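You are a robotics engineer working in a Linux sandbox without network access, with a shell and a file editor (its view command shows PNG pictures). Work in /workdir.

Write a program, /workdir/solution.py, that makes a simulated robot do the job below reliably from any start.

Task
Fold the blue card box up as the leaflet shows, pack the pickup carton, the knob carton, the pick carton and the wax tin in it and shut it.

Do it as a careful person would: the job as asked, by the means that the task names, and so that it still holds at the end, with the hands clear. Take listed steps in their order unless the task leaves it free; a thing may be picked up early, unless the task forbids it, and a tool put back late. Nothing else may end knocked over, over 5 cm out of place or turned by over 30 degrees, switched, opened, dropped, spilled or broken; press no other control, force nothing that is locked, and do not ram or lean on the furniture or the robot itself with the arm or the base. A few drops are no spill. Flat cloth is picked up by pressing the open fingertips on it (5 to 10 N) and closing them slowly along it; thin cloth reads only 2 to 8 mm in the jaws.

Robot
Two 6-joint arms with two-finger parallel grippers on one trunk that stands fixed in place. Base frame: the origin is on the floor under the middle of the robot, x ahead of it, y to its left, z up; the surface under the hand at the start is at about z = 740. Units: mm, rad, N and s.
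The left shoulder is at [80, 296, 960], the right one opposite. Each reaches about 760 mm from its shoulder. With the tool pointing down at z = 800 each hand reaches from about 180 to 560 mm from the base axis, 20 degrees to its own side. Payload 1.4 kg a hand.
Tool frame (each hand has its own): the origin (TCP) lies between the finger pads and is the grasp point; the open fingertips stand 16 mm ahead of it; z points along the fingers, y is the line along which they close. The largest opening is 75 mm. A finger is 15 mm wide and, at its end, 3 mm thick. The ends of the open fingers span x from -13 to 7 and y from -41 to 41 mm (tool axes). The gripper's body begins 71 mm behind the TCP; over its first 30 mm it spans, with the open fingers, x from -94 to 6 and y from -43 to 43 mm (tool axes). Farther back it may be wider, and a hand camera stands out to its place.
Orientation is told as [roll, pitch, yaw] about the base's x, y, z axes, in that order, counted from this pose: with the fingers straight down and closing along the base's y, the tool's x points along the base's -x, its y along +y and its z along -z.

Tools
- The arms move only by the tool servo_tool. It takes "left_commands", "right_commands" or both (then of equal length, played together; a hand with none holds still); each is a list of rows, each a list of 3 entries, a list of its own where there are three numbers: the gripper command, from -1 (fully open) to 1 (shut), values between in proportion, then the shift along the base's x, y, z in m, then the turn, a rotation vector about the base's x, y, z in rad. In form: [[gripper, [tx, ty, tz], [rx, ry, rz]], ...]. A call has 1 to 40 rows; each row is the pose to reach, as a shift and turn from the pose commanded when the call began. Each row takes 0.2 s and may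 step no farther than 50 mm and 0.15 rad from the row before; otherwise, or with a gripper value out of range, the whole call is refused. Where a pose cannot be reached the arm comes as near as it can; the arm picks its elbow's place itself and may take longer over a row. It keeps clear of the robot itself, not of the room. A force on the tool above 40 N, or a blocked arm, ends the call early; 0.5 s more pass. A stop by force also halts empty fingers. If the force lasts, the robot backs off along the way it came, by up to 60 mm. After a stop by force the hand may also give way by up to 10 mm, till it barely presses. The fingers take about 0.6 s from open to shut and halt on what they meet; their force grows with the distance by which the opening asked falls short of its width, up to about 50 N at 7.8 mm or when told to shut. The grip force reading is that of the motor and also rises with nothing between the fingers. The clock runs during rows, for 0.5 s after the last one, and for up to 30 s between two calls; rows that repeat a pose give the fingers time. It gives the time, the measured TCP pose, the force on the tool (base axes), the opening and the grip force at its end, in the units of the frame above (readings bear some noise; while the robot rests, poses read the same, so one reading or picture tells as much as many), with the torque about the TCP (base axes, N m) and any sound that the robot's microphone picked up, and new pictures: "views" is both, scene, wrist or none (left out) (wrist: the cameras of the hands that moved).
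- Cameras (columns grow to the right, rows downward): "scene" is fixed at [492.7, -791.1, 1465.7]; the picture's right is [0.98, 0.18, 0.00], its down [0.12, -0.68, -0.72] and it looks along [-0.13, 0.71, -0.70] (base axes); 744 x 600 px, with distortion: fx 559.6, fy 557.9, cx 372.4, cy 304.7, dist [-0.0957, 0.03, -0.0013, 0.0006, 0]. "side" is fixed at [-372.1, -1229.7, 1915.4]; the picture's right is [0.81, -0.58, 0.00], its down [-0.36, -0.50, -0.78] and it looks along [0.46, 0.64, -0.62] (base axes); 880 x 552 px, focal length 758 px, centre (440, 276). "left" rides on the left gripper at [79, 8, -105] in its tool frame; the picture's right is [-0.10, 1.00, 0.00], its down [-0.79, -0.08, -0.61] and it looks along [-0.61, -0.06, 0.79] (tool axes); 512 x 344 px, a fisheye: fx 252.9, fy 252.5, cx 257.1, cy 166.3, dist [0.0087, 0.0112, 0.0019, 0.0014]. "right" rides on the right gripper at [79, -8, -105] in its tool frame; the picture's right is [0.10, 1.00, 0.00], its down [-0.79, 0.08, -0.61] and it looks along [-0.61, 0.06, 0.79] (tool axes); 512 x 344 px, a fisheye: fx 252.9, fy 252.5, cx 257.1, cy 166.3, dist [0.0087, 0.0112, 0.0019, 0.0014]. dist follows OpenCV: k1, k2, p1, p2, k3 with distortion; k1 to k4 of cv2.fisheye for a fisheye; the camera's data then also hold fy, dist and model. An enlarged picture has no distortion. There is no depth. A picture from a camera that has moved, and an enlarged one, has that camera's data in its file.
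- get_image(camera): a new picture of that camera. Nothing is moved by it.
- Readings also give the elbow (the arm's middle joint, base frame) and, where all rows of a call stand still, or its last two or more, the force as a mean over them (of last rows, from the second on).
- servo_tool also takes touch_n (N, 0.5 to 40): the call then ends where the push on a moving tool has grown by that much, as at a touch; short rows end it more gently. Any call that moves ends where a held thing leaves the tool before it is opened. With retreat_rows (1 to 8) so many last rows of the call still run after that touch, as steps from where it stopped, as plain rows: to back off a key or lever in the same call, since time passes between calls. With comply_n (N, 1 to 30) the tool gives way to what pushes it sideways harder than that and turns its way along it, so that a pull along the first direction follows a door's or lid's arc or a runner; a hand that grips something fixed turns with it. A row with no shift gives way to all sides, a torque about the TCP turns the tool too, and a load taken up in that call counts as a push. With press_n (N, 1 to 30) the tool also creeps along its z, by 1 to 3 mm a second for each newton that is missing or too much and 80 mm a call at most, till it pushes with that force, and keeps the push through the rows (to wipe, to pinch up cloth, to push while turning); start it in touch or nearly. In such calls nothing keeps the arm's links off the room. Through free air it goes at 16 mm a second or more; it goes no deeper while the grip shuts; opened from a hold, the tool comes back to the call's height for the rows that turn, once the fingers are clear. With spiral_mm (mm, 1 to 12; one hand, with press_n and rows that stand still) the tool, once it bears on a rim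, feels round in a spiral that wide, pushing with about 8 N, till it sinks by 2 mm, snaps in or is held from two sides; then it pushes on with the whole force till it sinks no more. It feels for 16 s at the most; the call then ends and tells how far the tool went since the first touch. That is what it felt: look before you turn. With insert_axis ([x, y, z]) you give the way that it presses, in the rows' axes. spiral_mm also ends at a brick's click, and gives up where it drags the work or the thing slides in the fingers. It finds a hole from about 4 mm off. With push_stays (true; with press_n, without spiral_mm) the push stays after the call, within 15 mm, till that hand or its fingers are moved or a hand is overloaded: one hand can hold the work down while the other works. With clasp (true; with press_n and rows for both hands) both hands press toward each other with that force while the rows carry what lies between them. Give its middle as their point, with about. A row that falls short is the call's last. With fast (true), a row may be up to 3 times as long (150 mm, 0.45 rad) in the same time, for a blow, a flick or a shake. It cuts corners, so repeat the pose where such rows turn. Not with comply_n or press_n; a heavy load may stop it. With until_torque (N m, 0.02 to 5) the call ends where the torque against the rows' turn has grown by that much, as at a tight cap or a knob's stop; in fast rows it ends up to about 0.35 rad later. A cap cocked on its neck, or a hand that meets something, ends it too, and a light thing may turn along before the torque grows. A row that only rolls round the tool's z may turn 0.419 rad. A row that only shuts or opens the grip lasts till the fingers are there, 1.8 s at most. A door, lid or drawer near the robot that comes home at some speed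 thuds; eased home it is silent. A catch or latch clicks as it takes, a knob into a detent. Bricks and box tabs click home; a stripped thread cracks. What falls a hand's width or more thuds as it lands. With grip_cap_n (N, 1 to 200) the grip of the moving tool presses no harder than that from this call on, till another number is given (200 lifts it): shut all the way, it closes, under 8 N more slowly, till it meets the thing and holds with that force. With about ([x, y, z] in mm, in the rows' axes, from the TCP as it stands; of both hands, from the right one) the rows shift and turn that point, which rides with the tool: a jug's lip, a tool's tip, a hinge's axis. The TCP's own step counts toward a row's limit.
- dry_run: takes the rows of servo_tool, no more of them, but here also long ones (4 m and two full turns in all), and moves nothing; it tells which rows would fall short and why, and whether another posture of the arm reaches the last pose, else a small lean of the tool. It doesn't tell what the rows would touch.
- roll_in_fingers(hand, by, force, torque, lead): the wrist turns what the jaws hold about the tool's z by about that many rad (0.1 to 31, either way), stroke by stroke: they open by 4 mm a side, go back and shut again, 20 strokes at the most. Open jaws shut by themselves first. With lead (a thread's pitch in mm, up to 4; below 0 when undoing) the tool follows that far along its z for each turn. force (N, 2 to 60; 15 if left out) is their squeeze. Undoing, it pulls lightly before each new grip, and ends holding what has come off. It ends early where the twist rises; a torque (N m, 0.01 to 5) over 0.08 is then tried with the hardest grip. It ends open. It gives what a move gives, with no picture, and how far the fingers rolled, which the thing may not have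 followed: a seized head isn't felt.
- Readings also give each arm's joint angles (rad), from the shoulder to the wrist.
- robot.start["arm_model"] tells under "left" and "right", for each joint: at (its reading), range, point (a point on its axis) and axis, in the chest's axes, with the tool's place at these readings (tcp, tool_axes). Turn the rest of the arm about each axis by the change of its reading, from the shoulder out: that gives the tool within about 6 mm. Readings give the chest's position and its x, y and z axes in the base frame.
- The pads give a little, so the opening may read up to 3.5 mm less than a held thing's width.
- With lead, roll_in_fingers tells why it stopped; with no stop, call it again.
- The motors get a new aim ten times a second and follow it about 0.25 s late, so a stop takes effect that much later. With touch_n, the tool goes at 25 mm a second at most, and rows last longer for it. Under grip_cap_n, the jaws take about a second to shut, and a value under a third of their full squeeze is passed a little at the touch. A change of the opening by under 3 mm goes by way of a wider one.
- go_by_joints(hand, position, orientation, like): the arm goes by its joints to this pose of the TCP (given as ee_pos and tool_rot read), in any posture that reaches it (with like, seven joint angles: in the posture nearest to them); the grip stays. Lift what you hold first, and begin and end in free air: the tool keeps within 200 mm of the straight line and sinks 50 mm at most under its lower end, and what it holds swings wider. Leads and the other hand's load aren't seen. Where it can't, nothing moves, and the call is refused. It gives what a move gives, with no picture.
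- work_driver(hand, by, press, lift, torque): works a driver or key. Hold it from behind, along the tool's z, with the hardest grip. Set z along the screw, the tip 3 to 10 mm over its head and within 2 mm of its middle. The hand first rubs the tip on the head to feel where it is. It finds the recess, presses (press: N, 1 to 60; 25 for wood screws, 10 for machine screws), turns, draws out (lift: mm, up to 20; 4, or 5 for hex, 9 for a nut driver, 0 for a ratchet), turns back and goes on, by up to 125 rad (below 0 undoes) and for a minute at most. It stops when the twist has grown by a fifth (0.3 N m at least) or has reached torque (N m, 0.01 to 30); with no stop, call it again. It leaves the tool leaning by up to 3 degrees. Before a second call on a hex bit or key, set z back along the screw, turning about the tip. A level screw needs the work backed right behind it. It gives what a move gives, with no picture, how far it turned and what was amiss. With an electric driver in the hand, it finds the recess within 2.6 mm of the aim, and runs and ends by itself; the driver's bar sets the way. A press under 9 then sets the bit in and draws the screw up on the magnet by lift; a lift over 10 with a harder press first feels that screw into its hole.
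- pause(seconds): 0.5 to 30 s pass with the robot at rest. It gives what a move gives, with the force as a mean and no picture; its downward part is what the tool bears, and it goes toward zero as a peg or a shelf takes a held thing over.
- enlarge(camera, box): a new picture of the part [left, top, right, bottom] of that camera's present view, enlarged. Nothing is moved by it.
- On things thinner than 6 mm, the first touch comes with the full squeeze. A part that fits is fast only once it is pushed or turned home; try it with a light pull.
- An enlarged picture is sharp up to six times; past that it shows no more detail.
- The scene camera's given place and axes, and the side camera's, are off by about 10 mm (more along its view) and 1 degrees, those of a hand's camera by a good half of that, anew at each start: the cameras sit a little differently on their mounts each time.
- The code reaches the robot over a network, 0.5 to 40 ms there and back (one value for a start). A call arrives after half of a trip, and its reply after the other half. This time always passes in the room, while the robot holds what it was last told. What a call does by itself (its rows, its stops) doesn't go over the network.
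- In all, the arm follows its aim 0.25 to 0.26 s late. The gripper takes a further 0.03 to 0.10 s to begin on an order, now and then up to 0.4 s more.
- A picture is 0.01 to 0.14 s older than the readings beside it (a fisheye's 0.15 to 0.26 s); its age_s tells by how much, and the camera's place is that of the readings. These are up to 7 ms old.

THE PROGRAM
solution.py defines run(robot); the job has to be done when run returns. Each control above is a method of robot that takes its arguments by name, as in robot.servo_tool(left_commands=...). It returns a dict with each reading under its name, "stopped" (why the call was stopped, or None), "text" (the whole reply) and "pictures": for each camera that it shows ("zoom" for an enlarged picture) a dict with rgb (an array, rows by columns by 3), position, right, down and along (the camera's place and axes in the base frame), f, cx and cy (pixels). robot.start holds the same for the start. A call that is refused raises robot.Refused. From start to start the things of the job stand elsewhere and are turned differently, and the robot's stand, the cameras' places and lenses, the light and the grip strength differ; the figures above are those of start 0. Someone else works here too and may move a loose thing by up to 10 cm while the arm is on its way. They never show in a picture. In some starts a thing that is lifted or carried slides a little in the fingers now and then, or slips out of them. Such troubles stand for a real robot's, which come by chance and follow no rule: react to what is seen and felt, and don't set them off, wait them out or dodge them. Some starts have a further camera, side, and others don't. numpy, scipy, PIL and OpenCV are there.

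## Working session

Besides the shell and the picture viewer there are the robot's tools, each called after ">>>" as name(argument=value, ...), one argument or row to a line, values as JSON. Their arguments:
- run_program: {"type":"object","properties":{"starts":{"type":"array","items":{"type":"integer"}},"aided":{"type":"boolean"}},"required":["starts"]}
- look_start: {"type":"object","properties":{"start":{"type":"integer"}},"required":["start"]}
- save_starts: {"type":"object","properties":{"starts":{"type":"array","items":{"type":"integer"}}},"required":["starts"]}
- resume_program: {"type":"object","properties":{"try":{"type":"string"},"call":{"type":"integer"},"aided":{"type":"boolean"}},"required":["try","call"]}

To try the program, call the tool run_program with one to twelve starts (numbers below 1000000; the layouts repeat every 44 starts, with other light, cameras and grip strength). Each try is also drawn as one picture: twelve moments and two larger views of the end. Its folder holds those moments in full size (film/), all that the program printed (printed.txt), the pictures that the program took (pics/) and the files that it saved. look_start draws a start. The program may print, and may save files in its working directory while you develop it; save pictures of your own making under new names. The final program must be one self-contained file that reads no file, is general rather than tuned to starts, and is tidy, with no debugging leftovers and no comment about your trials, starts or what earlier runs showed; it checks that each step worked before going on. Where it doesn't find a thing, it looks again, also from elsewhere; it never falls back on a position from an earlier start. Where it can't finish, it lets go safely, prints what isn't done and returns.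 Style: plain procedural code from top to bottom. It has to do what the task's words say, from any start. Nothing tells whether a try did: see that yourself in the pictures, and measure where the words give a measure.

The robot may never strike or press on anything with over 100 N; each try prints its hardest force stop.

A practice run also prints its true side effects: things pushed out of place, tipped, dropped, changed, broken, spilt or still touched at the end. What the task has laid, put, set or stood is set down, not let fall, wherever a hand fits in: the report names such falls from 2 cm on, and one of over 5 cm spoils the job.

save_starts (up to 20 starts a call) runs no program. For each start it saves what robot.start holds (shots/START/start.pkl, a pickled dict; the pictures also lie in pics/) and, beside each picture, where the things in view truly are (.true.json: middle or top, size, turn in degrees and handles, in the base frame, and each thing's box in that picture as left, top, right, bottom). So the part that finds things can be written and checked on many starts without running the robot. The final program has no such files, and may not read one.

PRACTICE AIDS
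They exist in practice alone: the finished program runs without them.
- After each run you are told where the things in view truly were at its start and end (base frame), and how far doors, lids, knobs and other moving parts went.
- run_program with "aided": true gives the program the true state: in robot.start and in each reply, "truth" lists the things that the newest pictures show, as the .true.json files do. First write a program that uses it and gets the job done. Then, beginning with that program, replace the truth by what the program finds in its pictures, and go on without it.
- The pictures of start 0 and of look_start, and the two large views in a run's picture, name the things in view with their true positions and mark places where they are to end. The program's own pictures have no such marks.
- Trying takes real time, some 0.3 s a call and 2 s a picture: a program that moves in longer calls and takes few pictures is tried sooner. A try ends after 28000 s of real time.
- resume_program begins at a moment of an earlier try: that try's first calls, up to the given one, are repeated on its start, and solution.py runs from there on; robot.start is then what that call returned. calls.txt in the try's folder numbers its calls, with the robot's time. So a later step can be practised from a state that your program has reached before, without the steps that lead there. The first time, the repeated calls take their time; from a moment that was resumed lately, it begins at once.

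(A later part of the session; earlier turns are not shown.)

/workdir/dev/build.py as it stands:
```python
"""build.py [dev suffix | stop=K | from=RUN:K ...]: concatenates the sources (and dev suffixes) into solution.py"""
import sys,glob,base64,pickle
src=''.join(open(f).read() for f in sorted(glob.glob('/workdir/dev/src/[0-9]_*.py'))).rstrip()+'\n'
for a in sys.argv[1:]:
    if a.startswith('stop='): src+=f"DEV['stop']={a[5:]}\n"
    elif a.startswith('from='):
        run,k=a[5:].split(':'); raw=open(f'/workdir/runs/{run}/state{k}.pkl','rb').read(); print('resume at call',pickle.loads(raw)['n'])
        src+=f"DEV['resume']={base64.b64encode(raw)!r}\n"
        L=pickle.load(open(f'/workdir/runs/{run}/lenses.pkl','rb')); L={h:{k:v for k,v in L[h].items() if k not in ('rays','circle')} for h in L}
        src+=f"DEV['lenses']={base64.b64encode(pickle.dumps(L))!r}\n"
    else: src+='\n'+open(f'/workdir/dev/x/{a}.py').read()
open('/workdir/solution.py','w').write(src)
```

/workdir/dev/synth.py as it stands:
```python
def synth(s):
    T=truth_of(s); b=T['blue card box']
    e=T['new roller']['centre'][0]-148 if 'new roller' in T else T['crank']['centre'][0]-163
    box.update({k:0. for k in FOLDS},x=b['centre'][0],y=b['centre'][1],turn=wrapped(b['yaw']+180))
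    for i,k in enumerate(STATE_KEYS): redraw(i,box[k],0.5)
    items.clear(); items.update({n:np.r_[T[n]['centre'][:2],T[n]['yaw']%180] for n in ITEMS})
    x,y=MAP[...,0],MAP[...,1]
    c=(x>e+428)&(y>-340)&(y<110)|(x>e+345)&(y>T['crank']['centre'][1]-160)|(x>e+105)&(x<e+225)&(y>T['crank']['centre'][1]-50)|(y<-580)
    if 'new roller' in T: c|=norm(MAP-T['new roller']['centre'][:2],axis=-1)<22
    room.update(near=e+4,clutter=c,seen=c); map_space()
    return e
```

>>> run_program(
  starts=[3,47],
  aided=true,
)

```text
start 3: the program ran to its end; ended at 109 s after 56 calls; force stops 0; side effects: none; picture: runs/101_start3/film.png
truly, at the start (base frame, mm): blue card box middle [419.0, -141.0, 741.0], turned -172.0 degrees; pickup carton middle [705.0, 116.0, 753.0], turned 42.0 degrees; blue card box inside top [419.0, -143.0, 743.0], turned -172.0 degrees; knob carton middle [550.0, 100.0, 752.0], turned -147.0 degrees; pick carton middle [442.0, 144.0, 749.0], turned -76.0 degrees; wax tin middle [535.0, 191.0, 749.0], turned 53.0 degrees; red thumb nut middle [453.0, 470.0, 813.0], turned -90.0 degrees; white spacer middle [453.0, 470.0, 802.0], turned -93.0 degrees; blue card box right side middle [292.0, -160.0, 741.0], turned to -0.0 degrees (shut 90.0, open 0.0); crank middle [453.0, 435.0, 805.0], turned -90.0 degrees; blue card box right front ear middle [277.0, -53.0, 741.0], turned to -0.0 degrees (shut 90.0, open 0.0); rusty roller middle [453.0, 470.0, 778.0], turned -90.0 degrees; blue card box right back ear middle [308.0, -266.0, 741.0], turned to 0.0 degrees (shut 90.0, open 0.0); small black nut middle [476.0, 503.0, 779.0], turned -90.0 degrees; blue card box front wall middle [403.0, -34.0, 741.0], turned to -0.0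 degrees (shut 90.0, open 0.0); brass guide roller middle [476.0, 503.0, 767.0], turned -90.0 degrees
truly, at the end (base frame, mm): blue card box middle [419.0, -141.0, 741.0], turned -172.0 degrees; pickup carton middle [543.0, 297.0, 753.0], turned -12.0 degrees; blue card box inside top [419.0, -143.0, 743.0], turned -172.0 degrees; knob carton middle [550.0, 100.0, 752.0], turned -147.0 degrees; pick carton middle [442.0, 144.0, 749.0], turned -76.0 degrees; wax tin middle [535.0, 191.0, 749.0], turned 53.0 degrees; blue card box right lid wing middle [333.0, -370.0, 741.0], turned to 0.0 degrees (shut 90.0, open 0.0); red thumb nut middle [453.0, 470.0, 813.0], turned -90.0 degrees; crank middle [453.0, 435.0, 805.0], turned -90.0 degrees; white spacer middle [453.0, 470.0, 802.0], turned -93.0 degrees; blue card box right back ear middle [308.0, -266.0, 741.0], turned to 0.0 degrees (shut 90.0, open 0.0); rusty roller middle [453.0, 470.0, 778.0], turned -90.0 degrees; small black nut middle [476.0, 437.0, 779.0], turned -90.0 degrees; blue card box lid middle [449.0, -350.0, 741.0], turned to -0.0 degrees (shut 90.0, open 0.0); brass guide roller middle [476.0, 437.0, 767.0], turned -90.0 degrees; blue card box lid flap middle [463.0, -448.0, 741.0], turned to -0.0 degrees (shut 90.0, open 0.0)
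truly, parts that move: blue card box right side turns from 90 (shut) to 0 (open) degrees: -0 at the start, -0 to -0 on the way, -0 at the end; blue card box right front ear turns from 90 (shut) to 0 (open) degrees: -0 at the start, -0 to -0 on the way, -0 at the end; blue card box right back ear turns from 90 (shut) to 0 (open) degrees: 0 at the start, 0 to 0 on the way, 0 at the end; blue card box front wall turns from 90 (shut) to 0 (open) degrees: -0 at the start, -0 to -0 on the way, -0 at the end; blue card box right lid wing turns from 90 (shut) to 0 (open) degrees: 0 at the start, 0 to 0 on the way, 0 at the end; blue card box lid flap turns from 90 (shut) to 0 (open) degrees: -0 at the start, -0 to -0 on the way, -0 at the end; blue card box lid turns from 90 (shut) to 0 (open) degrees: -0 at the start, -0 to -0 on the way, -0 at the end; blue card box back wall turns from 90 (shut) to 0 (open) degrees: -0 at the start, -0 to -0 on the way, -0 at the end
reached 2

start 47: the program ran to its end; ended at 109 s after 55 calls; force stops 0; side effects: none; picture: runs/101_start47/film.png
truly, at the start (base frame, mm): blue card box middle [419.0, -141.0, 741.0], turned -172.0 degrees; pickup carton middle [705.0, 116.0, 753.0], turned 42.0 degrees; blue card box inside top [419.0, -143.0, 743.0], turned -172.0 degrees; knob carton middle [550.0, 99.0, 752.0], turned -148.0 degrees; pick carton middle [442.0, 144.0, 749.0], turned -76.0 degrees; wax tin middle [535.0, 191.0, 749.0], turned 53.0 degrees; blue card box right side middle [292.0, -160.0, 741.0], turned to -0.0 degrees (shut 90.0, open 0.0); blue card box right front ear middle [277.0, -53.0, 741.0], turned to -0.0 degrees (shut 90.0, open 0.0); blue card box right back ear middle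 [307.0, -266.0, 741.0], turned to 0.0 degrees (shut 90.0, open 0.0); blue card box front wall middle [403.0, -34.0, 741.0], turned to -0.0 degrees (shut 90.0, open 0.0); blue card box wall top middle [399.0, -5.0, 741.0], turned to 0.0 degrees (shut 90.0, open 0.0); blue card box back wall middle [434.0, -249.0, 741.0], turned to -0.0 degrees (shut 90.0, open 0.0); blue card box inner wall middle [395.0, 24.0, 741.0], turned to 0.0 degrees (shut 90.0, open 0.0); blue card box right lid wing middle [333.0, -371.0, 741.0], turned to 0.0 degrees (shut 90.0, open 0.0); blue card box left side middle [546.0, -123.0, 741.0], turned to -0.0 degrees (shut 90.0, open 0.0); blue card box left front ear middle [530.0, -17.0, 741.0], turned to -0.0 degrees (shut 90.0, open 0.0)
truly, at the end (base frame, mm): blue card box middle [419.0, -141.0, 741.0], turned -172.0 degrees; pickup carton middle [541.0, 294.0, 753.0], turned -14.0 degrees; blue card box inside top [419.0, -143.0, 743.0], turned -172.0 degrees; knob carton middle [550.0, 99.0, 752.0], turned -148.0 degrees; pick carton middle [442.0, 144.0, 749.0], turned -76.0 degrees; wax tin middle [535.0, 191.0, 749.0], turned 53.0 degrees; blue card box right lid wing middle [333.0, -371.0, 741.0], turned to 0.0 degrees (shut 90.0, open 0.0); red thumb nut middle [453.0, 470.0, 813.0], turned -90.0 degrees; crank middle [453.0, 435.0, 805.0], turned -90.0 degrees; white spacer middle [453.0, 470.0, 802.0], turned -93.0 degrees; blue card box right back ear middle [307.0, -266.0, 741.0], turned to 0.0 degrees (shut 90.0, open 0.0); rusty roller middle [453.0, 470.0, 778.0], turned -90.0 degrees; small black nut middle [476.0, 437.0, 779.0], turned -90.0 degrees; blue card box lid middle [449.0, -351.0, 741.0], turned to -0.0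 degrees (shut 90.0, open 0.0); brass guide roller middle [476.0, 437.0, 767.0], turned -90.0 degrees; small black nut middle [476.0, 503.0, 779.0], turned -90.0 degrees
truly, parts that move: blue card box right side turns from 90 (shut) to 0 (open) degrees: -0 at the start, -0 to -0 on the way, -0 at the end; blue card box right front ear turns from 90 (shut) to 0 (open) degrees: -0 at the start, -0 to -0 on the way, -0 at the end; blue card box right back ear turns from 90 (shut) to 0 (open) degrees: 0 at the start, 0 to 0 on the way, 0 at the end; blue card box front wall turns from 90 (shut) to 0 (open) degrees: -0 at the start, -0 to -0 on the way, -0 at the end; blue card box wall top turns from 90 (shut) to 0 (open) degrees: 0 at the start, 0 to 0 on the way, 0 at the end; blue card box back wall turns from 90 (shut) to 0 (open) degrees: -0 at the start, -0 to -0 on the way, -0 at the end; blue card box inner wall turns from 90 (shut) to 0 (open) degrees: 0 at the start, 0 to 0 on the way, 0 at the end; blue card box right lid wing turns from 90 (shut) to 0 (open) degrees: 0 at the start, 0 to 0 on the way, 0 at the end
reached 2
```

```bash
cd /workdir/dev; for s in 3 47; do echo "== $s"; cat ../runs/101_start$s/log.txt | sed 's/np.float64(\([-0-9]*\)[.0-9e-]*)/\1/g' | cut -c1-150 | tail -n +14 | head -40; done
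```

```text
== 3
  27    57 room 280.0 pickup[710. 106.  45.] knob c[556.  92.  29.] pick c[447. 143. 103.] wax ti[544. 184.  14.]
  27    57 == 1 far cpu 9
  27    57 put_aside pickup carton
  27    57   plan_aside -> P(-99 None None) None 1s
  27    57  turn_item pickup carton
  32    74   sight pickup carton
  34    77    look#13l ok 60/60 413(-6) -148(-7) 7(-1)
  34    77    item pickup carton 0.91 [713. 103.  34.] [708. 114. 753.  38.]
  34    77   plan_aside -> P(6 {hand: left, yaw: 350, roll: -16, pitch: -52, ahead: -20, aside: -4, width: 51} None) [544. 288. -15.] 1s
  34    77  pick_up pickup carton {hand: left, yaw: 350, roll: -16, pitch: -52, ahead: -20, aside: -4, width: 51}
  34    77   sight pickup carton
  36    79    look#14l ok 60/60 413(-6) -148(-7) 7(-1)
  36    79    item pickup carton 0.91 [712. 102.  32.] [708. 114. 753.  38.]
  44    90  put_down {hand: left, yaw: 350, roll: -16, pitch: -52, ahead: -20, aside: -4, width: 51} . 0
  52   101  sight pickup carton
  54   104   look#15l ok 53/53 413(-6) -147(-6) 7(-1)
  54   104   item pickup carton 0.95 [548. 287. 167.] [543. 297. 753. -12.]
  54   104 after pickup carton [548. 287. 167.] [543. 297. 753. -12.]
== 47
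  27    58 room 280.0 pickup[710. 107.  45.] knob c[557.  92.  30.] pick c[447. 144. 105.] wax ti[546. 184.  23.]
  27    58 == 1 far cpu 9
  27    58 put_aside pickup carton
  27    58   plan_aside -> P(-99 None None) None 1s
  27    58  turn_item pickup carton
  32    75   sight pickup carton
  34    78    look#13l ok 59/59 413(-6) -148(-7) 7(-1)
  34    78    item pickup carton 0.90 [715. 102.  32.] [708. 114. 753.  38.]
  34    78   plan_aside -> P(7 {hand: left, yaw: 350, roll: -16, pitch: -52, ahead: -20, aside: -4, width: 51} None) [544. 288. -15.] 1s
  34    78  pick_up pickup carton {hand: left, yaw: 350, roll: -16, pitch: -52, ahead: -20, aside: -4, width: 51}
  34    78   sight pickup carton
  36    80    look#14l ok 57/57 413(-6) -148(-7) 7(-1)
  36    80    item pickup carton 0.90 [714. 103.  31.] [708. 114. 753.  38.]
  43    90  put_down {hand: left, yaw: 350, roll: -16, pitch: -52, ahead: -20, aside: -4, width: 51} . 0
  51   101  sight pickup carton
  53   105   look#15l ok 51/51 413(-6) -148(-7) 7(-1)
  53   105   item pickup carton 0.93 [546. 284. 166.] [541. 294. 753. -14.]
  53   105 after pickup carton [546. 284. 166.] [541. 294. 753. -14.]
```

```bash
cd /workdir/dev; cat mockall.sh; python3 build.py log; ./mockall.sh 0 3 5 10 18 15 2>&1 | tail -40; grep "==" ../runs/095_start5/log.txt ../runs/096_start4/log.txt ../runs/096_start46/log.txt
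```

```text
#!/bin/bash
export OMP_NUM_THREADS=1 OPENBLAS_NUM_THREADS=1
echo "$@" | tr ' ' '\n' | xargs -P2 -I{} sh -c 'python3 /workdir/dev/mock2.py {} 1 > /tmp/mock{}.txt 2>&1'
for s in "$@"; do f=/tmp/mock$s.txt; echo "$s: moves $(grep -c move_box $f) aside $(grep -c put_aside $f) drag $(grep -c drag_nearer $f) tight $(grep -c TIGHT $f) setb $(grep -c '!! Set' $f) | $(tail -1 $f | sed -E 's/ +/ /g' | cut -c1-110)"; done
0: moves 2 aside 1 drag 0 tight 1 setb 0 |  461 866 DONE cpu 27
3: moves 5 aside 2 drag 0 tight 1 setb 0 |  503 956 DONE cpu 54
5: moves 3 aside 2 drag 0 tight 1 setb 0 |  488 936 DONE cpu 31
10: moves 2 aside 3 drag 0 tight 0 setb 0 |  492 960 DONE cpu 66
18: moves 4 aside 2 drag 0 tight 1 setb 0 |  494 931 DONE cpu 55
15: moves 0 aside 0 drag 0 tight 0 setb 0 | KeyError: 'crank'
../runs/095_start5/log.txt:   0     0 == 0 finding the things cpu 0
../runs/095_start5/log.txt:  27    59 == 1 the side walls cpu 6
../runs/095_start5/log.txt: 208   368 == 2 the front ears cpu 30
../runs/095_start5/log.txt: 287   529 == 3 the front wall cpu 44
../runs/095_start5/log.txt: 358   647 == 4 the back ears cpu 48
../runs/095_start5/log.txt: 405   748 == 5 the wings and the flap cpu 60
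../runs/095_start5/log.txt: 578  1053 == 6 the back wall cpu 89
../runs/095_start5/log.txt: 593  1085 == 7 packing cpu 90
../runs/095_start5/log.txt: 698  1244 == 8 shutting cpu 94
../runs/096_start4/log.txt:   0     0 == 0 finding the things cpu 0
../runs/096_start4/log.txt:  27    51 == 1 the side walls cpu 8
../runs/096_start4/log.txt: 176   321 == 2 the front ears cpu 49
../runs/096_start4/log.txt: 263   500 == 3 the front wall cpu 75
../runs/096_start4/log.txt: 327   605 == 4 the back ears cpu 78
../runs/096_start4/log.txt: 374   708 == 5 the wings and the flap cpu 91
../runs/096_start4/log.txt: 535   993 == 6 the back wall cpu 115
../runs/096_start4/log.txt: 561  1048 == 7 packing cpu 119
../runs/096_start46/log.txt:   0     0 == 0 finding the things cpu 0
../runs/096_start46/log.txt:  27    59 == 1 the side walls cpu 9
../runs/096_start46/log.txt: 169   306 == 2 the front ears cpu 36
../runs/096_start46/log.txt: 269   502 == 3 the front wall cpu 59
../runs/096_start46/log.txt: 340   619 == 4 the back ears cpu 63
../runs/096_start46/log.txt: 385   716 == 5 the wings and the flap cpu 73
../runs/096_start46/log.txt: 559  1020 == 6 the back wall cpu 100
../runs/096_start46/log.txt: 585  1076 == 7 packing cpu 104
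```

```bash
cd /workdir/dev; grep -B8 -A2 TIGHT /tmp/mock0.txt | cut -c1-160; sed -n 1,34p mock2.py
```

```text
 214   403  crease wing+ 164 (368 -60 8) 9
 214   403     choose_place -> 0 (390 -120 2) 1s
 214   403    make_room -> P(8 {hand: right, flip: 1, along: 0, pitch: 3} None) 1s
 214   403   lift wing+ right {hand: right, flip: 1, along: 0, pitch: 3}
 232   430  bend wing+ 164 (368 -60 8)
 232   430     choose_place -> 0 (390 -120 2) 1s
 232   430    make_room -> P(6 {hand: right, flip: -1, along: 0, pitch: -12} (-60, -155)) 1s
 232   430   hold_down left -60 -155 . 18
 232   430      TIGHT left ['hold_down', 'travel'] arm 20 stand 64 joint -3.0
 248   464   overbend 6 calls 6N true None
 252   472 fold wing- 89 164 170 (368 -60 8)
"""kinematic mock: python3 mock2.py RUN K  -> runs the steps from snapshot K with perfect arms and no vision"""
import sys
exec(open('/workdir/dev/off.py').read())
os.makedirs('/tmp/mock',exist_ok=True); os.chdir('/tmp/mock')
run_,K=sys.argv[1],int(sys.argv[2])
S=pickle.load(open(rundir('091_start0' if run_.isdigit() else run_)+f'/state{K}.pkl','rb'))
_run=run
exec(open('/workdir/dev/x/log.py').read())
LOG=sys.stdout
class Refused(Exception): pass
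class Mock:
    Refused=Refused
    def __init__(s):
        s.start=pickle.load(open('/workdir/shots/0/start.pkl','rb')); s.r=dict(s.start); s.r['stopped']=None; s.cpu=time.process_time(); s.held=None
    def put(s,h):
        g=goal(h); p,R=forward(h,joints_at(h,g)-arms[h]['offset'])
        s.r[h+'_ee_pos']=p.tolist(); s.r[h+'_tool_rot']=Rotation.from_matrix(R@DOWNWARD).as_euler('xyz').tolist()
        gap=g.gap
        if gap==0 and s.held and h==s.hh: gap=s.held
        s.r[h+'_finger_gap']=gap; s.r[h+'_finger_force']=7 if gap>30 else 0
    def tick(s,dt):
        c=time.process_time(); s.r['time']+=dt+(c-s.cpu); s.r=dict(s.r,text='click, click' if CTX[-1:]==['press_front'] and not link['clicks'] else ''); s.cpu=time.process_time()
    def servo_tool(s,**k):
        for h in SIDE:
            if h+'_commands' in k:
                rows=k[h+'_commands']; s.tick(0.2*len(rows)+0.5); a=arms[h]['aim']; o=OTHER[h]
                P=np.array([a.p+1000*np.array(r[1]) for r in rows]); R=np.array([from_rotvec(r[2])@a.R for r in rows])
                q,slack=inverse(h,P,R); gaps=np.array([(1-r[0])*37.5 for r in rows]); B=balls_at(h,q,gaps)
                m=caution['margin']; caution['margin']=0
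                c=(off_arm(B,balls_at(o,joints_at(o,arms[o]['aim']),arms[o]['aim'].gap)).min(),off_stand(h,q).min(),deg(slack.min()))
                caution['margin']=m
                if c[0]<2 or c[1]<2 or c[2]<0.2: say('TIGHT',h,CTX[-2:],'arm %.0f stand %.0f joint %.1f'%c)
                s.put(h); s.cpu=time.process_time()
        return s.r
```

>>> run_program(
  starts=[8,10,13,18],
  aided=true,
)

```text
start 8: the program ran to its end; ended at 1853 s after 1095 calls; force stops 2, the hardest at 40 N; side effects: none; picture: runs/102_start8/film.png
truly, at the start (base frame, mm): blue card box middle [444.0, -45.0, 741.0], turned 179.0 degrees; pickup carton middle [653.0, 119.0, 753.0], turned -153.0 degrees; blue card box inside top [444.0, -47.0, 743.0], turned 179.0 degrees; knob carton middle [536.0, 224.0, 752.0], turned 38.0 degrees; pick carton middle [364.0, 236.0, 749.0], turned -68.0 degrees; wax tin middle [642.0, 273.0, 749.0], turned 25.0 degrees; blue card box right side middle [316.0, -42.0, 741.0], turned to -0.0 degrees (shut 90.0, open 0.0); blue card box right back ear middle [314.0, -150.0, 741.0], turned to 0.0 degrees (shut 90.0, open 0.0); blue card box back wall middle [442.0, -153.0, 741.0], turned to 0.0 degrees (shut 90.0, open 0.0); blue card box right front ear middle [319.0, 65.0, 741.0], turned to -0.0 degrees (shut 90.0, open 0.0); blue card box right lid wing middle [322.0, -257.0, 741.0], turned to 0.0 degrees (shut 90.0, open 0.0); new roller middle [388.0, 360.0, 758.0], turned -70.0 degrees; blue card box front wall middle [447.0, 63.0, 741.0], turned to -0.0 degrees (shut 90.0, open 0.0); blue card box inner wall middle [448.0, 123.0, 741.0], turned to 0.0 degrees (shut 90.0, open 0.0); blue card box lid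 middle [440.0, -256.0, 741.0], turned to -0.0 degrees (shut 90.0, open 0.0); blue card box wall top middle [448.0, 93.0, 741.0], turned to 0.0 degrees (shut 90.0, open 0.0)
truly, at the end (base frame, mm): blue card box middle [382.0, -57.0, 741.0], turned -169.0 degrees; pickup carton middle [386.0, -49.0, 756.0], turned 99.0 degrees; blue card box inside top [382.0, -58.0, 743.0], turned -169.0 degrees; knob carton middle [439.0, -33.0, 755.0], turned -79.0 degrees; pick carton middle [325.0, -36.0, 752.0], turned 9.0 degrees; wax tin middle [335.0, -96.0, 752.0], turned 58.0 degrees; crank middle [403.0, 485.0, 805.0], turned -90.0 degrees; red thumb nut middle [403.0, 520.0, 813.0], turned -90.0 degrees; white spacer middle [403.0, 520.0, 802.0], turned -93.0 degrees; new roller middle [388.0, 360.0, 758.0], turned -70.0 degrees; small black nut middle [426.0, 487.0, 779.0], turned -90.0 degrees; rusty roller middle [403.0, 520.0, 778.0], turned -90.0 degrees; brass guide roller middle [426.0, 487.0, 767.0], turned -90.0 degrees; gold dome knob middle [323.0, -559.0, 749.0], turned -90.0 degrees; tailpiece nut middle [383.0, -559.0, 747.0], turned -90.0 degrees; brass guide roller middle [426.0, 553.0, 767.0], turned -90.0 degrees
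truly, parts that move: blue card box right side turns from 90 (shut) to 0 (open) degrees: -0 at the start, -0 to 156.8 on the way, 89.7 at the end; blue card box right back ear turns from 90 (shut) to 0 (open) degrees: 0 at the start, -57.2 to 171.9 on the way, 89.5 at the end; blue card box back wall turns from 90 (shut) to 0 (open) degrees: 0 at the start, -0.4 to 90.5 on the way, 87.8 at the end; blue card box right front ear turns from 90 (shut) to 0 (open) degrees: -0 at the start, -57 to 159 on the way, 89.6 at the end; blue card box right lid wing turns from 90 (shut) to 0 (open) degrees: 0 at the start, 0 to 163 on the way, 93.3 at the end; blue card box front wall turns from 90 (shut) to 0 (open) degrees: -0 at the start, -0.2 to 90.5 on the way, 89.5 at the end; blue card box inner wall turns from 90 (shut) to 0 (open) degrees: 0 at the start, -0.3 to 111.1 on the way, 87.2 at the end; blue card box lid turns from 90 (shut) to 0 (open) degrees: -0 at the start, -0.6 to 94.7 on the way, 94.7 at the end
reached 9

start 10: the program ran to its end; ended at 1213 s after 634 calls; force stops 0; side effects: none; picture: runs/102_start10/film.png
truly, at the start (base frame, mm): blue card box middle [370.0, -212.0, 741.0], turned -151.0 degrees; pickup carton middle [521.0, 118.0, 753.0], turned 2.0 degrees; blue card box inside top [371.0, -214.0, 743.0], turned -151.0 degrees; knob carton middle [480.0, 55.0, 752.0], turned -174.0 degrees; pick carton middle [267.0, 52.0, 749.0], turned -149.0 degrees; wax tin middle [196.0, 181.0, 749.0], turned 152.0 degrees; red thumb nut middle [303.0, 420.0, 813.0], turned -90.0 degrees; small black nut middle [326.0, 453.0, 779.0], turned -90.0 degrees; brass guide roller middle [326.0, 453.0, 767.0], turned -90.0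 degrees; rusty roller middle [303.0, 420.0, 778.0], turned -90.0 degrees; crank middle [303.0, 385.0, 805.0], turned -90.0 degrees; small black nut middle [326.0, 387.0, 779.0], turned -90.0 degrees; brass guide roller middle [326.0, 387.0, 767.0], turned -90.0 degrees; blue card box front wall middle [318.0, -117.0, 741.0], turned to -0.0 degrees (shut 90.0, open 0.0); blue card box wall top middle [304.0, -91.0, 741.0], turned to 0.0 degrees (shut 90.0, open 0.0); blue card box inner wall middle [290.0, -65.0, 741.0], turned to 0.0 degrees (shut 90.0, open 0.0)
truly, at the end (base frame, mm): blue card box middle [365.0, -69.0, 741.0], turned -171.0 degrees; pickup carton middle [369.0, -61.0, 756.0], turned -81.0 degrees; blue card box inside top [365.0, -70.0, 743.0], turned -171.0 degrees; knob carton middle [424.0, -48.0, 755.0], turned 99.0 degrees; pick carton middle [307.0, -47.0, 752.0], turned -172.0 degrees; wax tin middle [317.0, -106.0, 752.0], turned -88.0 degrees; red thumb nut middle [303.0, 420.0, 813.0], turned -90.0 degrees; white spacer middle [303.0, 420.0, 802.0], turned -93.0 degrees; crank middle [303.0, 385.0, 805.0], turned -90.0 degrees; small black nut middle [326.0, 387.0, 779.0], turned -90.0 degrees; rusty roller middle [303.0, 420.0, 778.0], turned -90.0 degrees; small black nut middle [326.0, 453.0, 779.0], turned -90.0 degrees; brass guide roller middle [326.0, 387.0, 767.0], turned -90.0 degrees; brass guide roller middle [326.0, 453.0, 767.0], turned -90.0 degrees; new roller middle [288.0, 260.0, 758.0], turned -70.0 degrees; scrap tray middle [318.0, 620.0, 754.0], turned -90.0 degrees
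truly, parts that move: blue card box front wall turns from 90 (shut) to 0 (open) degrees: -0 at the start, -0.3 to 90.6 on the way, 89.5 at the end; blue card box wall top turns from 90 (shut) to 0 (open) degrees: 0 at the start, -0.7 to 97.4 on the way, 90.8 at the end; blue card box inner wall turns from 90 (shut) to 0 (open) degrees: 0 at the start, 0 to 110.4 on the way, 88.4 at the end; blue card box right lid wing turns from 90 (shut) to 0 (open) degrees: 0 at the start, 0 to 170.6 on the way, 98.3 at the end; blue card box right back ear turns from 90 (shut) to 0 (open) degrees: 0 at the start, -72.5 to 172 on the way, 90 at the end; blue card box back wall turns from 90 (shut) to 0 (open) degrees: -0 at the start, -0.7 to 90.5 on the way, 88.3 at the end; blue card box lid turns from 90 (shut) to 0 (open) degrees: -0 at the start, -0.6 to 94.2 on the way, 94.2 at the end; blue card box right front ear turns from 90 (shut) to 0 (open) degrees: -0 at the start, -72.5 to 160.9 on the way, 89.6 at the end
reached 9

start 13: the program ran to its end; ended at 1410 s after 809 calls; force stops 0; side effects: none; picture: runs/102_start13/film.png
truly, at the start (base frame, mm): blue card box middle [428.0, -245.0, 741.0], turned 170.0 degrees; pickup carton middle [312.0, -31.0, 753.0], turned -103.0 degrees; blue card box inside top [428.0, -246.0, 743.0], turned 170.0 degrees; knob carton middle [518.0, 70.0, 752.0], turned 125.0 degrees; pick carton middle [287.0, 148.0, 749.0], turned -172.0 degrees; wax tin middle [384.0, 72.0, 749.0], turned 169.0 degrees; red thumb nut middle [403.0, 370.0, 813.0], turned -90.0 degrees; white spacer middle [403.0, 370.0, 802.0], turned -93.0 degrees; blue card box right front ear middle [321.0, -116.0, 741.0], turned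 to -0.0 degrees (shut 90.0, open 0.0); blue card box right side middle [302.0, -222.0, 741.0], turned to -0.0 degrees (shut 90.0, open 0.0); crank middle [403.0, 335.0, 805.0], turned -90.0 degrees; small black nut middle [426.0, 403.0, 779.0], turned -90.0 degrees; rusty roller middle [403.0, 370.0, 778.0], turned -90.0 degrees; brass guide roller middle [426.0, 403.0, 767.0], turned -90.0 degrees; small black nut middle [426.0, 337.0, 779.0], turned -90.0 degrees; blue card box front wall middle [447.0, -138.0, 741.0], turned to -0.0 degrees (shut 90.0, open 0.0)
truly, at the end (base frame, mm): blue card box middle [374.0, -57.0, 741.0], turned -171.0 degrees; pickup carton middle [381.0, -54.0, 756.0], turned -81.0 degrees; blue card box inside top [375.0, -58.0, 743.0], turned -171.0 degrees; knob carton middle [281.0, 336.0, 752.0], turned 166.0 degrees; pick carton middle [287.0, 148.0, 749.0], turned -172.0 degrees; wax tin middle [314.0, 240.0, 749.0], turned 95.0 degrees; blue card box right back ear middle [315.0, -143.0, 768.0], turned to 93.2 degrees (shut 90.0, open 0.0); red thumb nut middle [403.0, 370.0, 813.0], turned -90.0 degrees; white spacer middle [403.0, 370.0, 802.0], turned -93.0 degrees; crank middle [403.0, 335.0, 805.0], turned -90.0 degrees; blue card box right side middle [274.0, -72.0, 768.0], turned to 89.8 degrees (shut 90.0, open 0.0); rusty roller middle [403.0, 370.0, 778.0], turned -90.0 degrees; blue card box back wall middle [391.0, -163.0, 748.0], turned to 14.5 degrees (shut 90.0, open 0.0); blue card box right lid wing middle [314.0, -274.0, 794.0], turned to 99.0 degrees (shut 90.0, open 0.0); small black nut middle [426.0, 337.0, 779.0], turned -90.0 degrees; brass guide roller middle [426.0, 337.0, 767.0], turned -90.0 degrees
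truly, parts that move: blue card box right front ear turns from 90 (shut) to 0 (open) degrees: -0 at the start, -77.5 to 157 on the way, 89.6 at the end; blue card box right side turns from 90 (shut) to 0 (open) degrees: -0 at the start, -0 to 160.7 on the way, 89.8 at the end; blue card box front wall turns from 90 (shut) to 0 (open) degrees: -0 at the start, -0.1 to 90.5 on the way, 89.5 at the end; blue card box right lid wing turns from 90 (shut) to 0 (open) degrees: 0 at the start, 0 to 171.8 on the way, 99 at the end; blue card box lid flap turns from 90 (shut) to 0 (open) degrees: -0 at the start, -0 to 96.1 on the way, 54.3 at the end; blue card box lid turns from 90 (shut) to 0 (open) degrees: -0 at the start, -0.5 to 2.2 on the way, -0.5 at the end; blue card box right back ear turns from 90 (shut) to 0 (open) degrees: 0 at the start, -77.5 to 172 on the way, 93.2 at the end; blue card box back wall turns from 90 (shut) to 0 (open) degrees: -0 at the start, -0.8 to 14.5 on the way, 14.5 at the end
FAILED in 7 the knob carton does not get into the box

start 18: the program ran to its end; ended at 1127 s after 639 calls; force stops 0; side effects: fb leaflet was pushed out of place; picture: runs/102_start18/film.png
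truly, at the start (base frame, mm): blue card box middle [385.0, -188.0, 741.0], turned 160.0 degrees; pickup carton middle [690.0, 140.0, 753.0], turned 120.0 degrees; blue card box inside top [385.0, -189.0, 743.0], turned 160.0 degrees; knob carton middle [508.0, 188.0, 752.0], turned -8.0 degrees; pick carton middle [275.0, 32.0, 749.0], turned -143.0 degrees; wax tin middle [384.0, 171.0, 749.0], turned -45.0 degrees; new roller middle [388.0, 260.0, 758.0], turned -70.0 degrees; blue card box right side middle [265.0, -144.0, 741.0], turned to -0.0 degrees (shut 90.0, open 0.0); crank middle [403.0, 385.0, 805.0], turned -90.0 degrees; blue card box right front ear middle [301.0, -43.0, 741.0], turned to -0.0 degrees (shut 90.0, open 0.0); blue card box front wall middle [422.0, -86.0, 741.0], turned to -0.0 degrees (shut 90.0, open 0.0); blue card box wall top middle [432.0, -58.0, 741.0], turned to 0.0 degrees (shut 90.0, open 0.0); red thumb nut middle [403.0, 420.0, 813.0], turned -90.0 degrees; small black nut middle [426.0, 387.0, 779.0], turned -90.0 degrees; white spacer middle [403.0, 420.0, 802.0], turned -93.0 degrees; blue card box right back ear middle [228.0, -245.0, 741.0], turned to 0.0 degrees (shut 90.0, open 0.0)
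truly, at the end (base frame, mm): blue card box middle [375.0, -54.0, 741.0], turned -172.0 degrees; pickup carton middle [379.0, -43.0, 756.0], turned 98.0 degrees; blue card box inside top [376.0, -56.0, 743.0], turned -172.0 degrees; knob carton middle [435.0, -36.0, 755.0], turned -83.0 degrees; pick carton middle [320.0, -31.0, 752.0], turned -172.0 degrees; wax tin middle [326.0, -90.0, 752.0], turned -44.0 degrees; red thumb nut middle [403.0, 420.0, 813.0], turned -90.0 degrees; white spacer middle [403.0, 420.0, 802.0], turned -93.0 degrees; crank middle [403.0, 385.0, 805.0], turned -90.0 degrees; rusty roller middle [403.0, 420.0, 778.0], turned -90.0 degrees; small black nut middle [426.0, 387.0, 779.0], turned -90.0 degrees; small black nut middle [426.0, 453.0, 779.0], turned -90.0 degrees; brass guide roller middle [426.0, 387.0, 767.0], turned -90.0 degrees; brass guide roller middle [426.0, 453.0, 767.0], turned -90.0 degrees; new roller middle [388.0, 260.0, 758.0], turned -70.0 degrees; blue card box right back ear middle [314.0, -142.0, 768.0], turned to 89.6 degrees (shut 90.0, open 0.0)
truly, parts that move: blue card box right side turns from 90 (shut) to 0 (open) degrees: -0 at the start, -0 to 152.3 on the way, 89.6 at the end; blue card box right front ear turns from 90 (shut) to 0 (open) degrees: -0 at the start, -42.2 to 159.6 on the way, 89.6 at the end; blue card box front wall turns from 90 (shut) to 0 (open) degrees: -0 at the start, -0.2 to 90.6 on the way, 89.5 at the end; blue card box wall top turns from 90 (shut) to 0 (open) degrees: 0 at the start, -0.7 to 95.6 on the way, 86.7 at the end; blue card box right back ear turns from 90 (shut) to 0 (open) degrees: 0 at the start, -42.5 to 158.2 on the way, 89.6 at the end; blue card box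 lid flap turns from 90 (shut) to 0 (open) degrees: -0 at the start, -0 to 116.5 on the way, 86.6 at the end; blue card box lid turns from 90 (shut) to 0 (open) degrees: -0 at the start, -0.8 to 93.4 on the way, 93.4 at the end; blue card box left back ear turns from 90 (shut) to 0 (open) degrees: 0 at the start, -39 to 162.9 on the way, 91.3 at the end
reached 9
```

```bash
cd /workdir/dev; cat lg.sh; for s in 8 10 13 18; do echo "== $s"; grep -E "==|!!|STOP|BAD|Trace|TEXT" ../runs/102_start$s/log.txt | cut -c1-150; done
```

```text
#!/bin/bash
# brief log
grep -v -e 'choose_place -> 0' -e ' crease ' -e 'hold_down' /workdir/runs/$1/log.txt | grep -v -E 'look#[0-9]+. ok [0-9/]+ [-0-9(+)]+ [-0-9(+)]+ [-0-9(+)]+$' | sed -E 's/\(375 -120 2\)//; s/\(368 -60 8\)//; s/hand: //; s/ +/ /g' | cut -c1-170
== 8
   0     0 == 0 finding the things cpu 0
  27    55 == 1 the side walls cpu 9
 123   240    STOP stopped in row 3 (right hand): the force on the tool passed its limit at 40 N (the readings are from after the stop); the commande
 125   243    !! Setback stopped in row 3 (right hand): the force on the tool passed its limit at 40 N (the readings are from after the stop); the com
 163   313 == 2 the front ears cpu 46
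 242   462 == 3 the front wall cpu 60
 288   548   STOP stopped in row 5 (left hand): the held thing left the tool; the commanded pose is now the measured one
 310   574  TEXT 01], [0.0, 1.0, 0.0], [-0.0001, 0.0, 1.0]] heard: click, click stops so far: 1, the hardest at 40 N
 314   581 == 4 the back ears cpu 66
 348   648 == 5 the wings and the flap cpu 69
 364   673    STOP stopped (right hand): the force on the tool passed its limit at 40 N (the readings are from after the stop); the commanded pose is
 478   843    look#66r BAD 0/49 372(+6) -118(-38) 2(+5) W+=5?/11
 524   920    look#72r BAD 0/49 357(-2) -90(-28) -4(+3) W+=5?/11
 778  1316    STOP stopped in row 9 (left hand): the arm was blocked (hand on something outside); the commanded pose is now the measured one
 780  1320    !! Setback stopped in row 9 (left hand): the arm was blocked (hand on something outside); the commanded pose is now the measured one
 896  1529 == 6 the back wall cpu 122
 911  1561 == 7 packing cpu 122
 921  1575    !! Setback the fingers did not close on the pickup carton
 931  1587    !! Setback the pickup carton has been moved
1051  1765 == 8 shutting cpu 129
== 10
   0     0 == 0 finding the things cpu 0
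  27    59 == 1 the side walls cpu 9
 137   303 == 2 the front ears cpu 63
 237   502 == 3 the front wall cpu 130
 272   565   STOP stopped in row 5 (left hand): the held thing left the tool; the commanded pose is now the measured one
 293   595  TEXT 01], [0.0, 1.0, 0.0], [-0.0001, 0.0, 1.0]] heard: click, click
 297   602 == 4 the back ears cpu 132
 341   696 == 5 the wings and the flap cpu 142
 483   960 == 6 the back wall cpu 164
 498   993 == 7 packing cpu 165
 591  1128  look#93l BAD 18/97 368(+4) -62(+10) 10(+1) BE-=97/86
 591  1128 == 8 shutting cpu 172
== 13
   0     0 == 0 finding the things cpu 0
  30    63 == 1 the side walls cpu 10
  68   136     look#20l BAD 14/37 418(-12) -248(-4) -11(-1)
  72   144     look#22l BAD 12/36 423(-7) -250(-6) -11(-1)
  93   173   look#24r BAD 7/83 423(-27) -251(-11) -11(-9) S-=92?/68 FE-=-20?/-0 BE-=-20?/-0
  97   187     look#26l BAD 4/31 440(-10) -244(-4) -3(-1) BE-=-20?/-0
 101   192     look#28l BAD 13/35 443(-7) -245(-5) -3(-1) BE-=-20?/-0
 156   281    look#34r BAD 1/41 388(-10) -174(-5) 2(-1) S+=5?/15 S-=94/90
 210   372 == 2 the front ears cpu 50
 310   555 == 3 the front wall cpu 71
 348   623   STOP stopped in row 5 (left hand): the held thing left the tool; the commanded pose is now the measured one
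 355   631   TEXT 03], [0.0, 1.0, 0.0], [-0.0003, 0.0, 1.0]] heard: click, click
 372   655 == 4 the back ears cpu 72
 421   755 == 5 the wings and the flap cpu 82
 507   910    look#84r BAD 0/31 386(-3) -61(-6) 8(-0) W-=17?/18
 589  1054      TEXT ed as far as the arm can: row 35 (row 35: the arm would meet the other arm; short by 10.0 mm and 0.0
 591  1064      !! Setback the arm fell short
 617  1107 == 6 the back wall cpu 116
 645  1164 == 7 packing cpu 120
 674  1204    !! Setback the fingers did not close on the knob carton
 683  1214    !! Setback the knob carton has been moved
 809  1410  !! Failure the knob carton does not get into the box
== 18
   0     0 == 0 finding the things cpu 0
  27    57 == 1 the side walls cpu 9
 132   244 == 2 the front ears cpu 33
 219   396 == 3 the front wall cpu 52
 256   463   STOP stopped in row 5 (left hand): the held thing left the tool; the commanded pose is now the measured one
 278   490  TEXT 01], [0.0, 1.0, 0.0], [-0.0001, 0.0, 1.0]] heard: click, click
 282   497 == 4 the back ears cpu 54
 316   566 == 5 the wings and the flap cpu 58
 367   665     TEXT ched as far as the arm can: row 7 (row 7: the arm would meet the other arm; short by 10.0 mm and 0.0
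 369   669     !! Setback the arm fell short
 372   671    TEXT ched as far as the arm can: row 3 (row 3: the arm would meet the other arm; short by 8.0 mm and 0.0 
 376   676    TEXT ched as far as the arm can: row 3 (row 3: the arm would meet the other arm; short by 9.0 mm and 0.0 
 478   868 == 6 the back wall cpu 93
 506   924 == 7 packing cpu 98
 596  1051 == 8 shutting cpu 102
```

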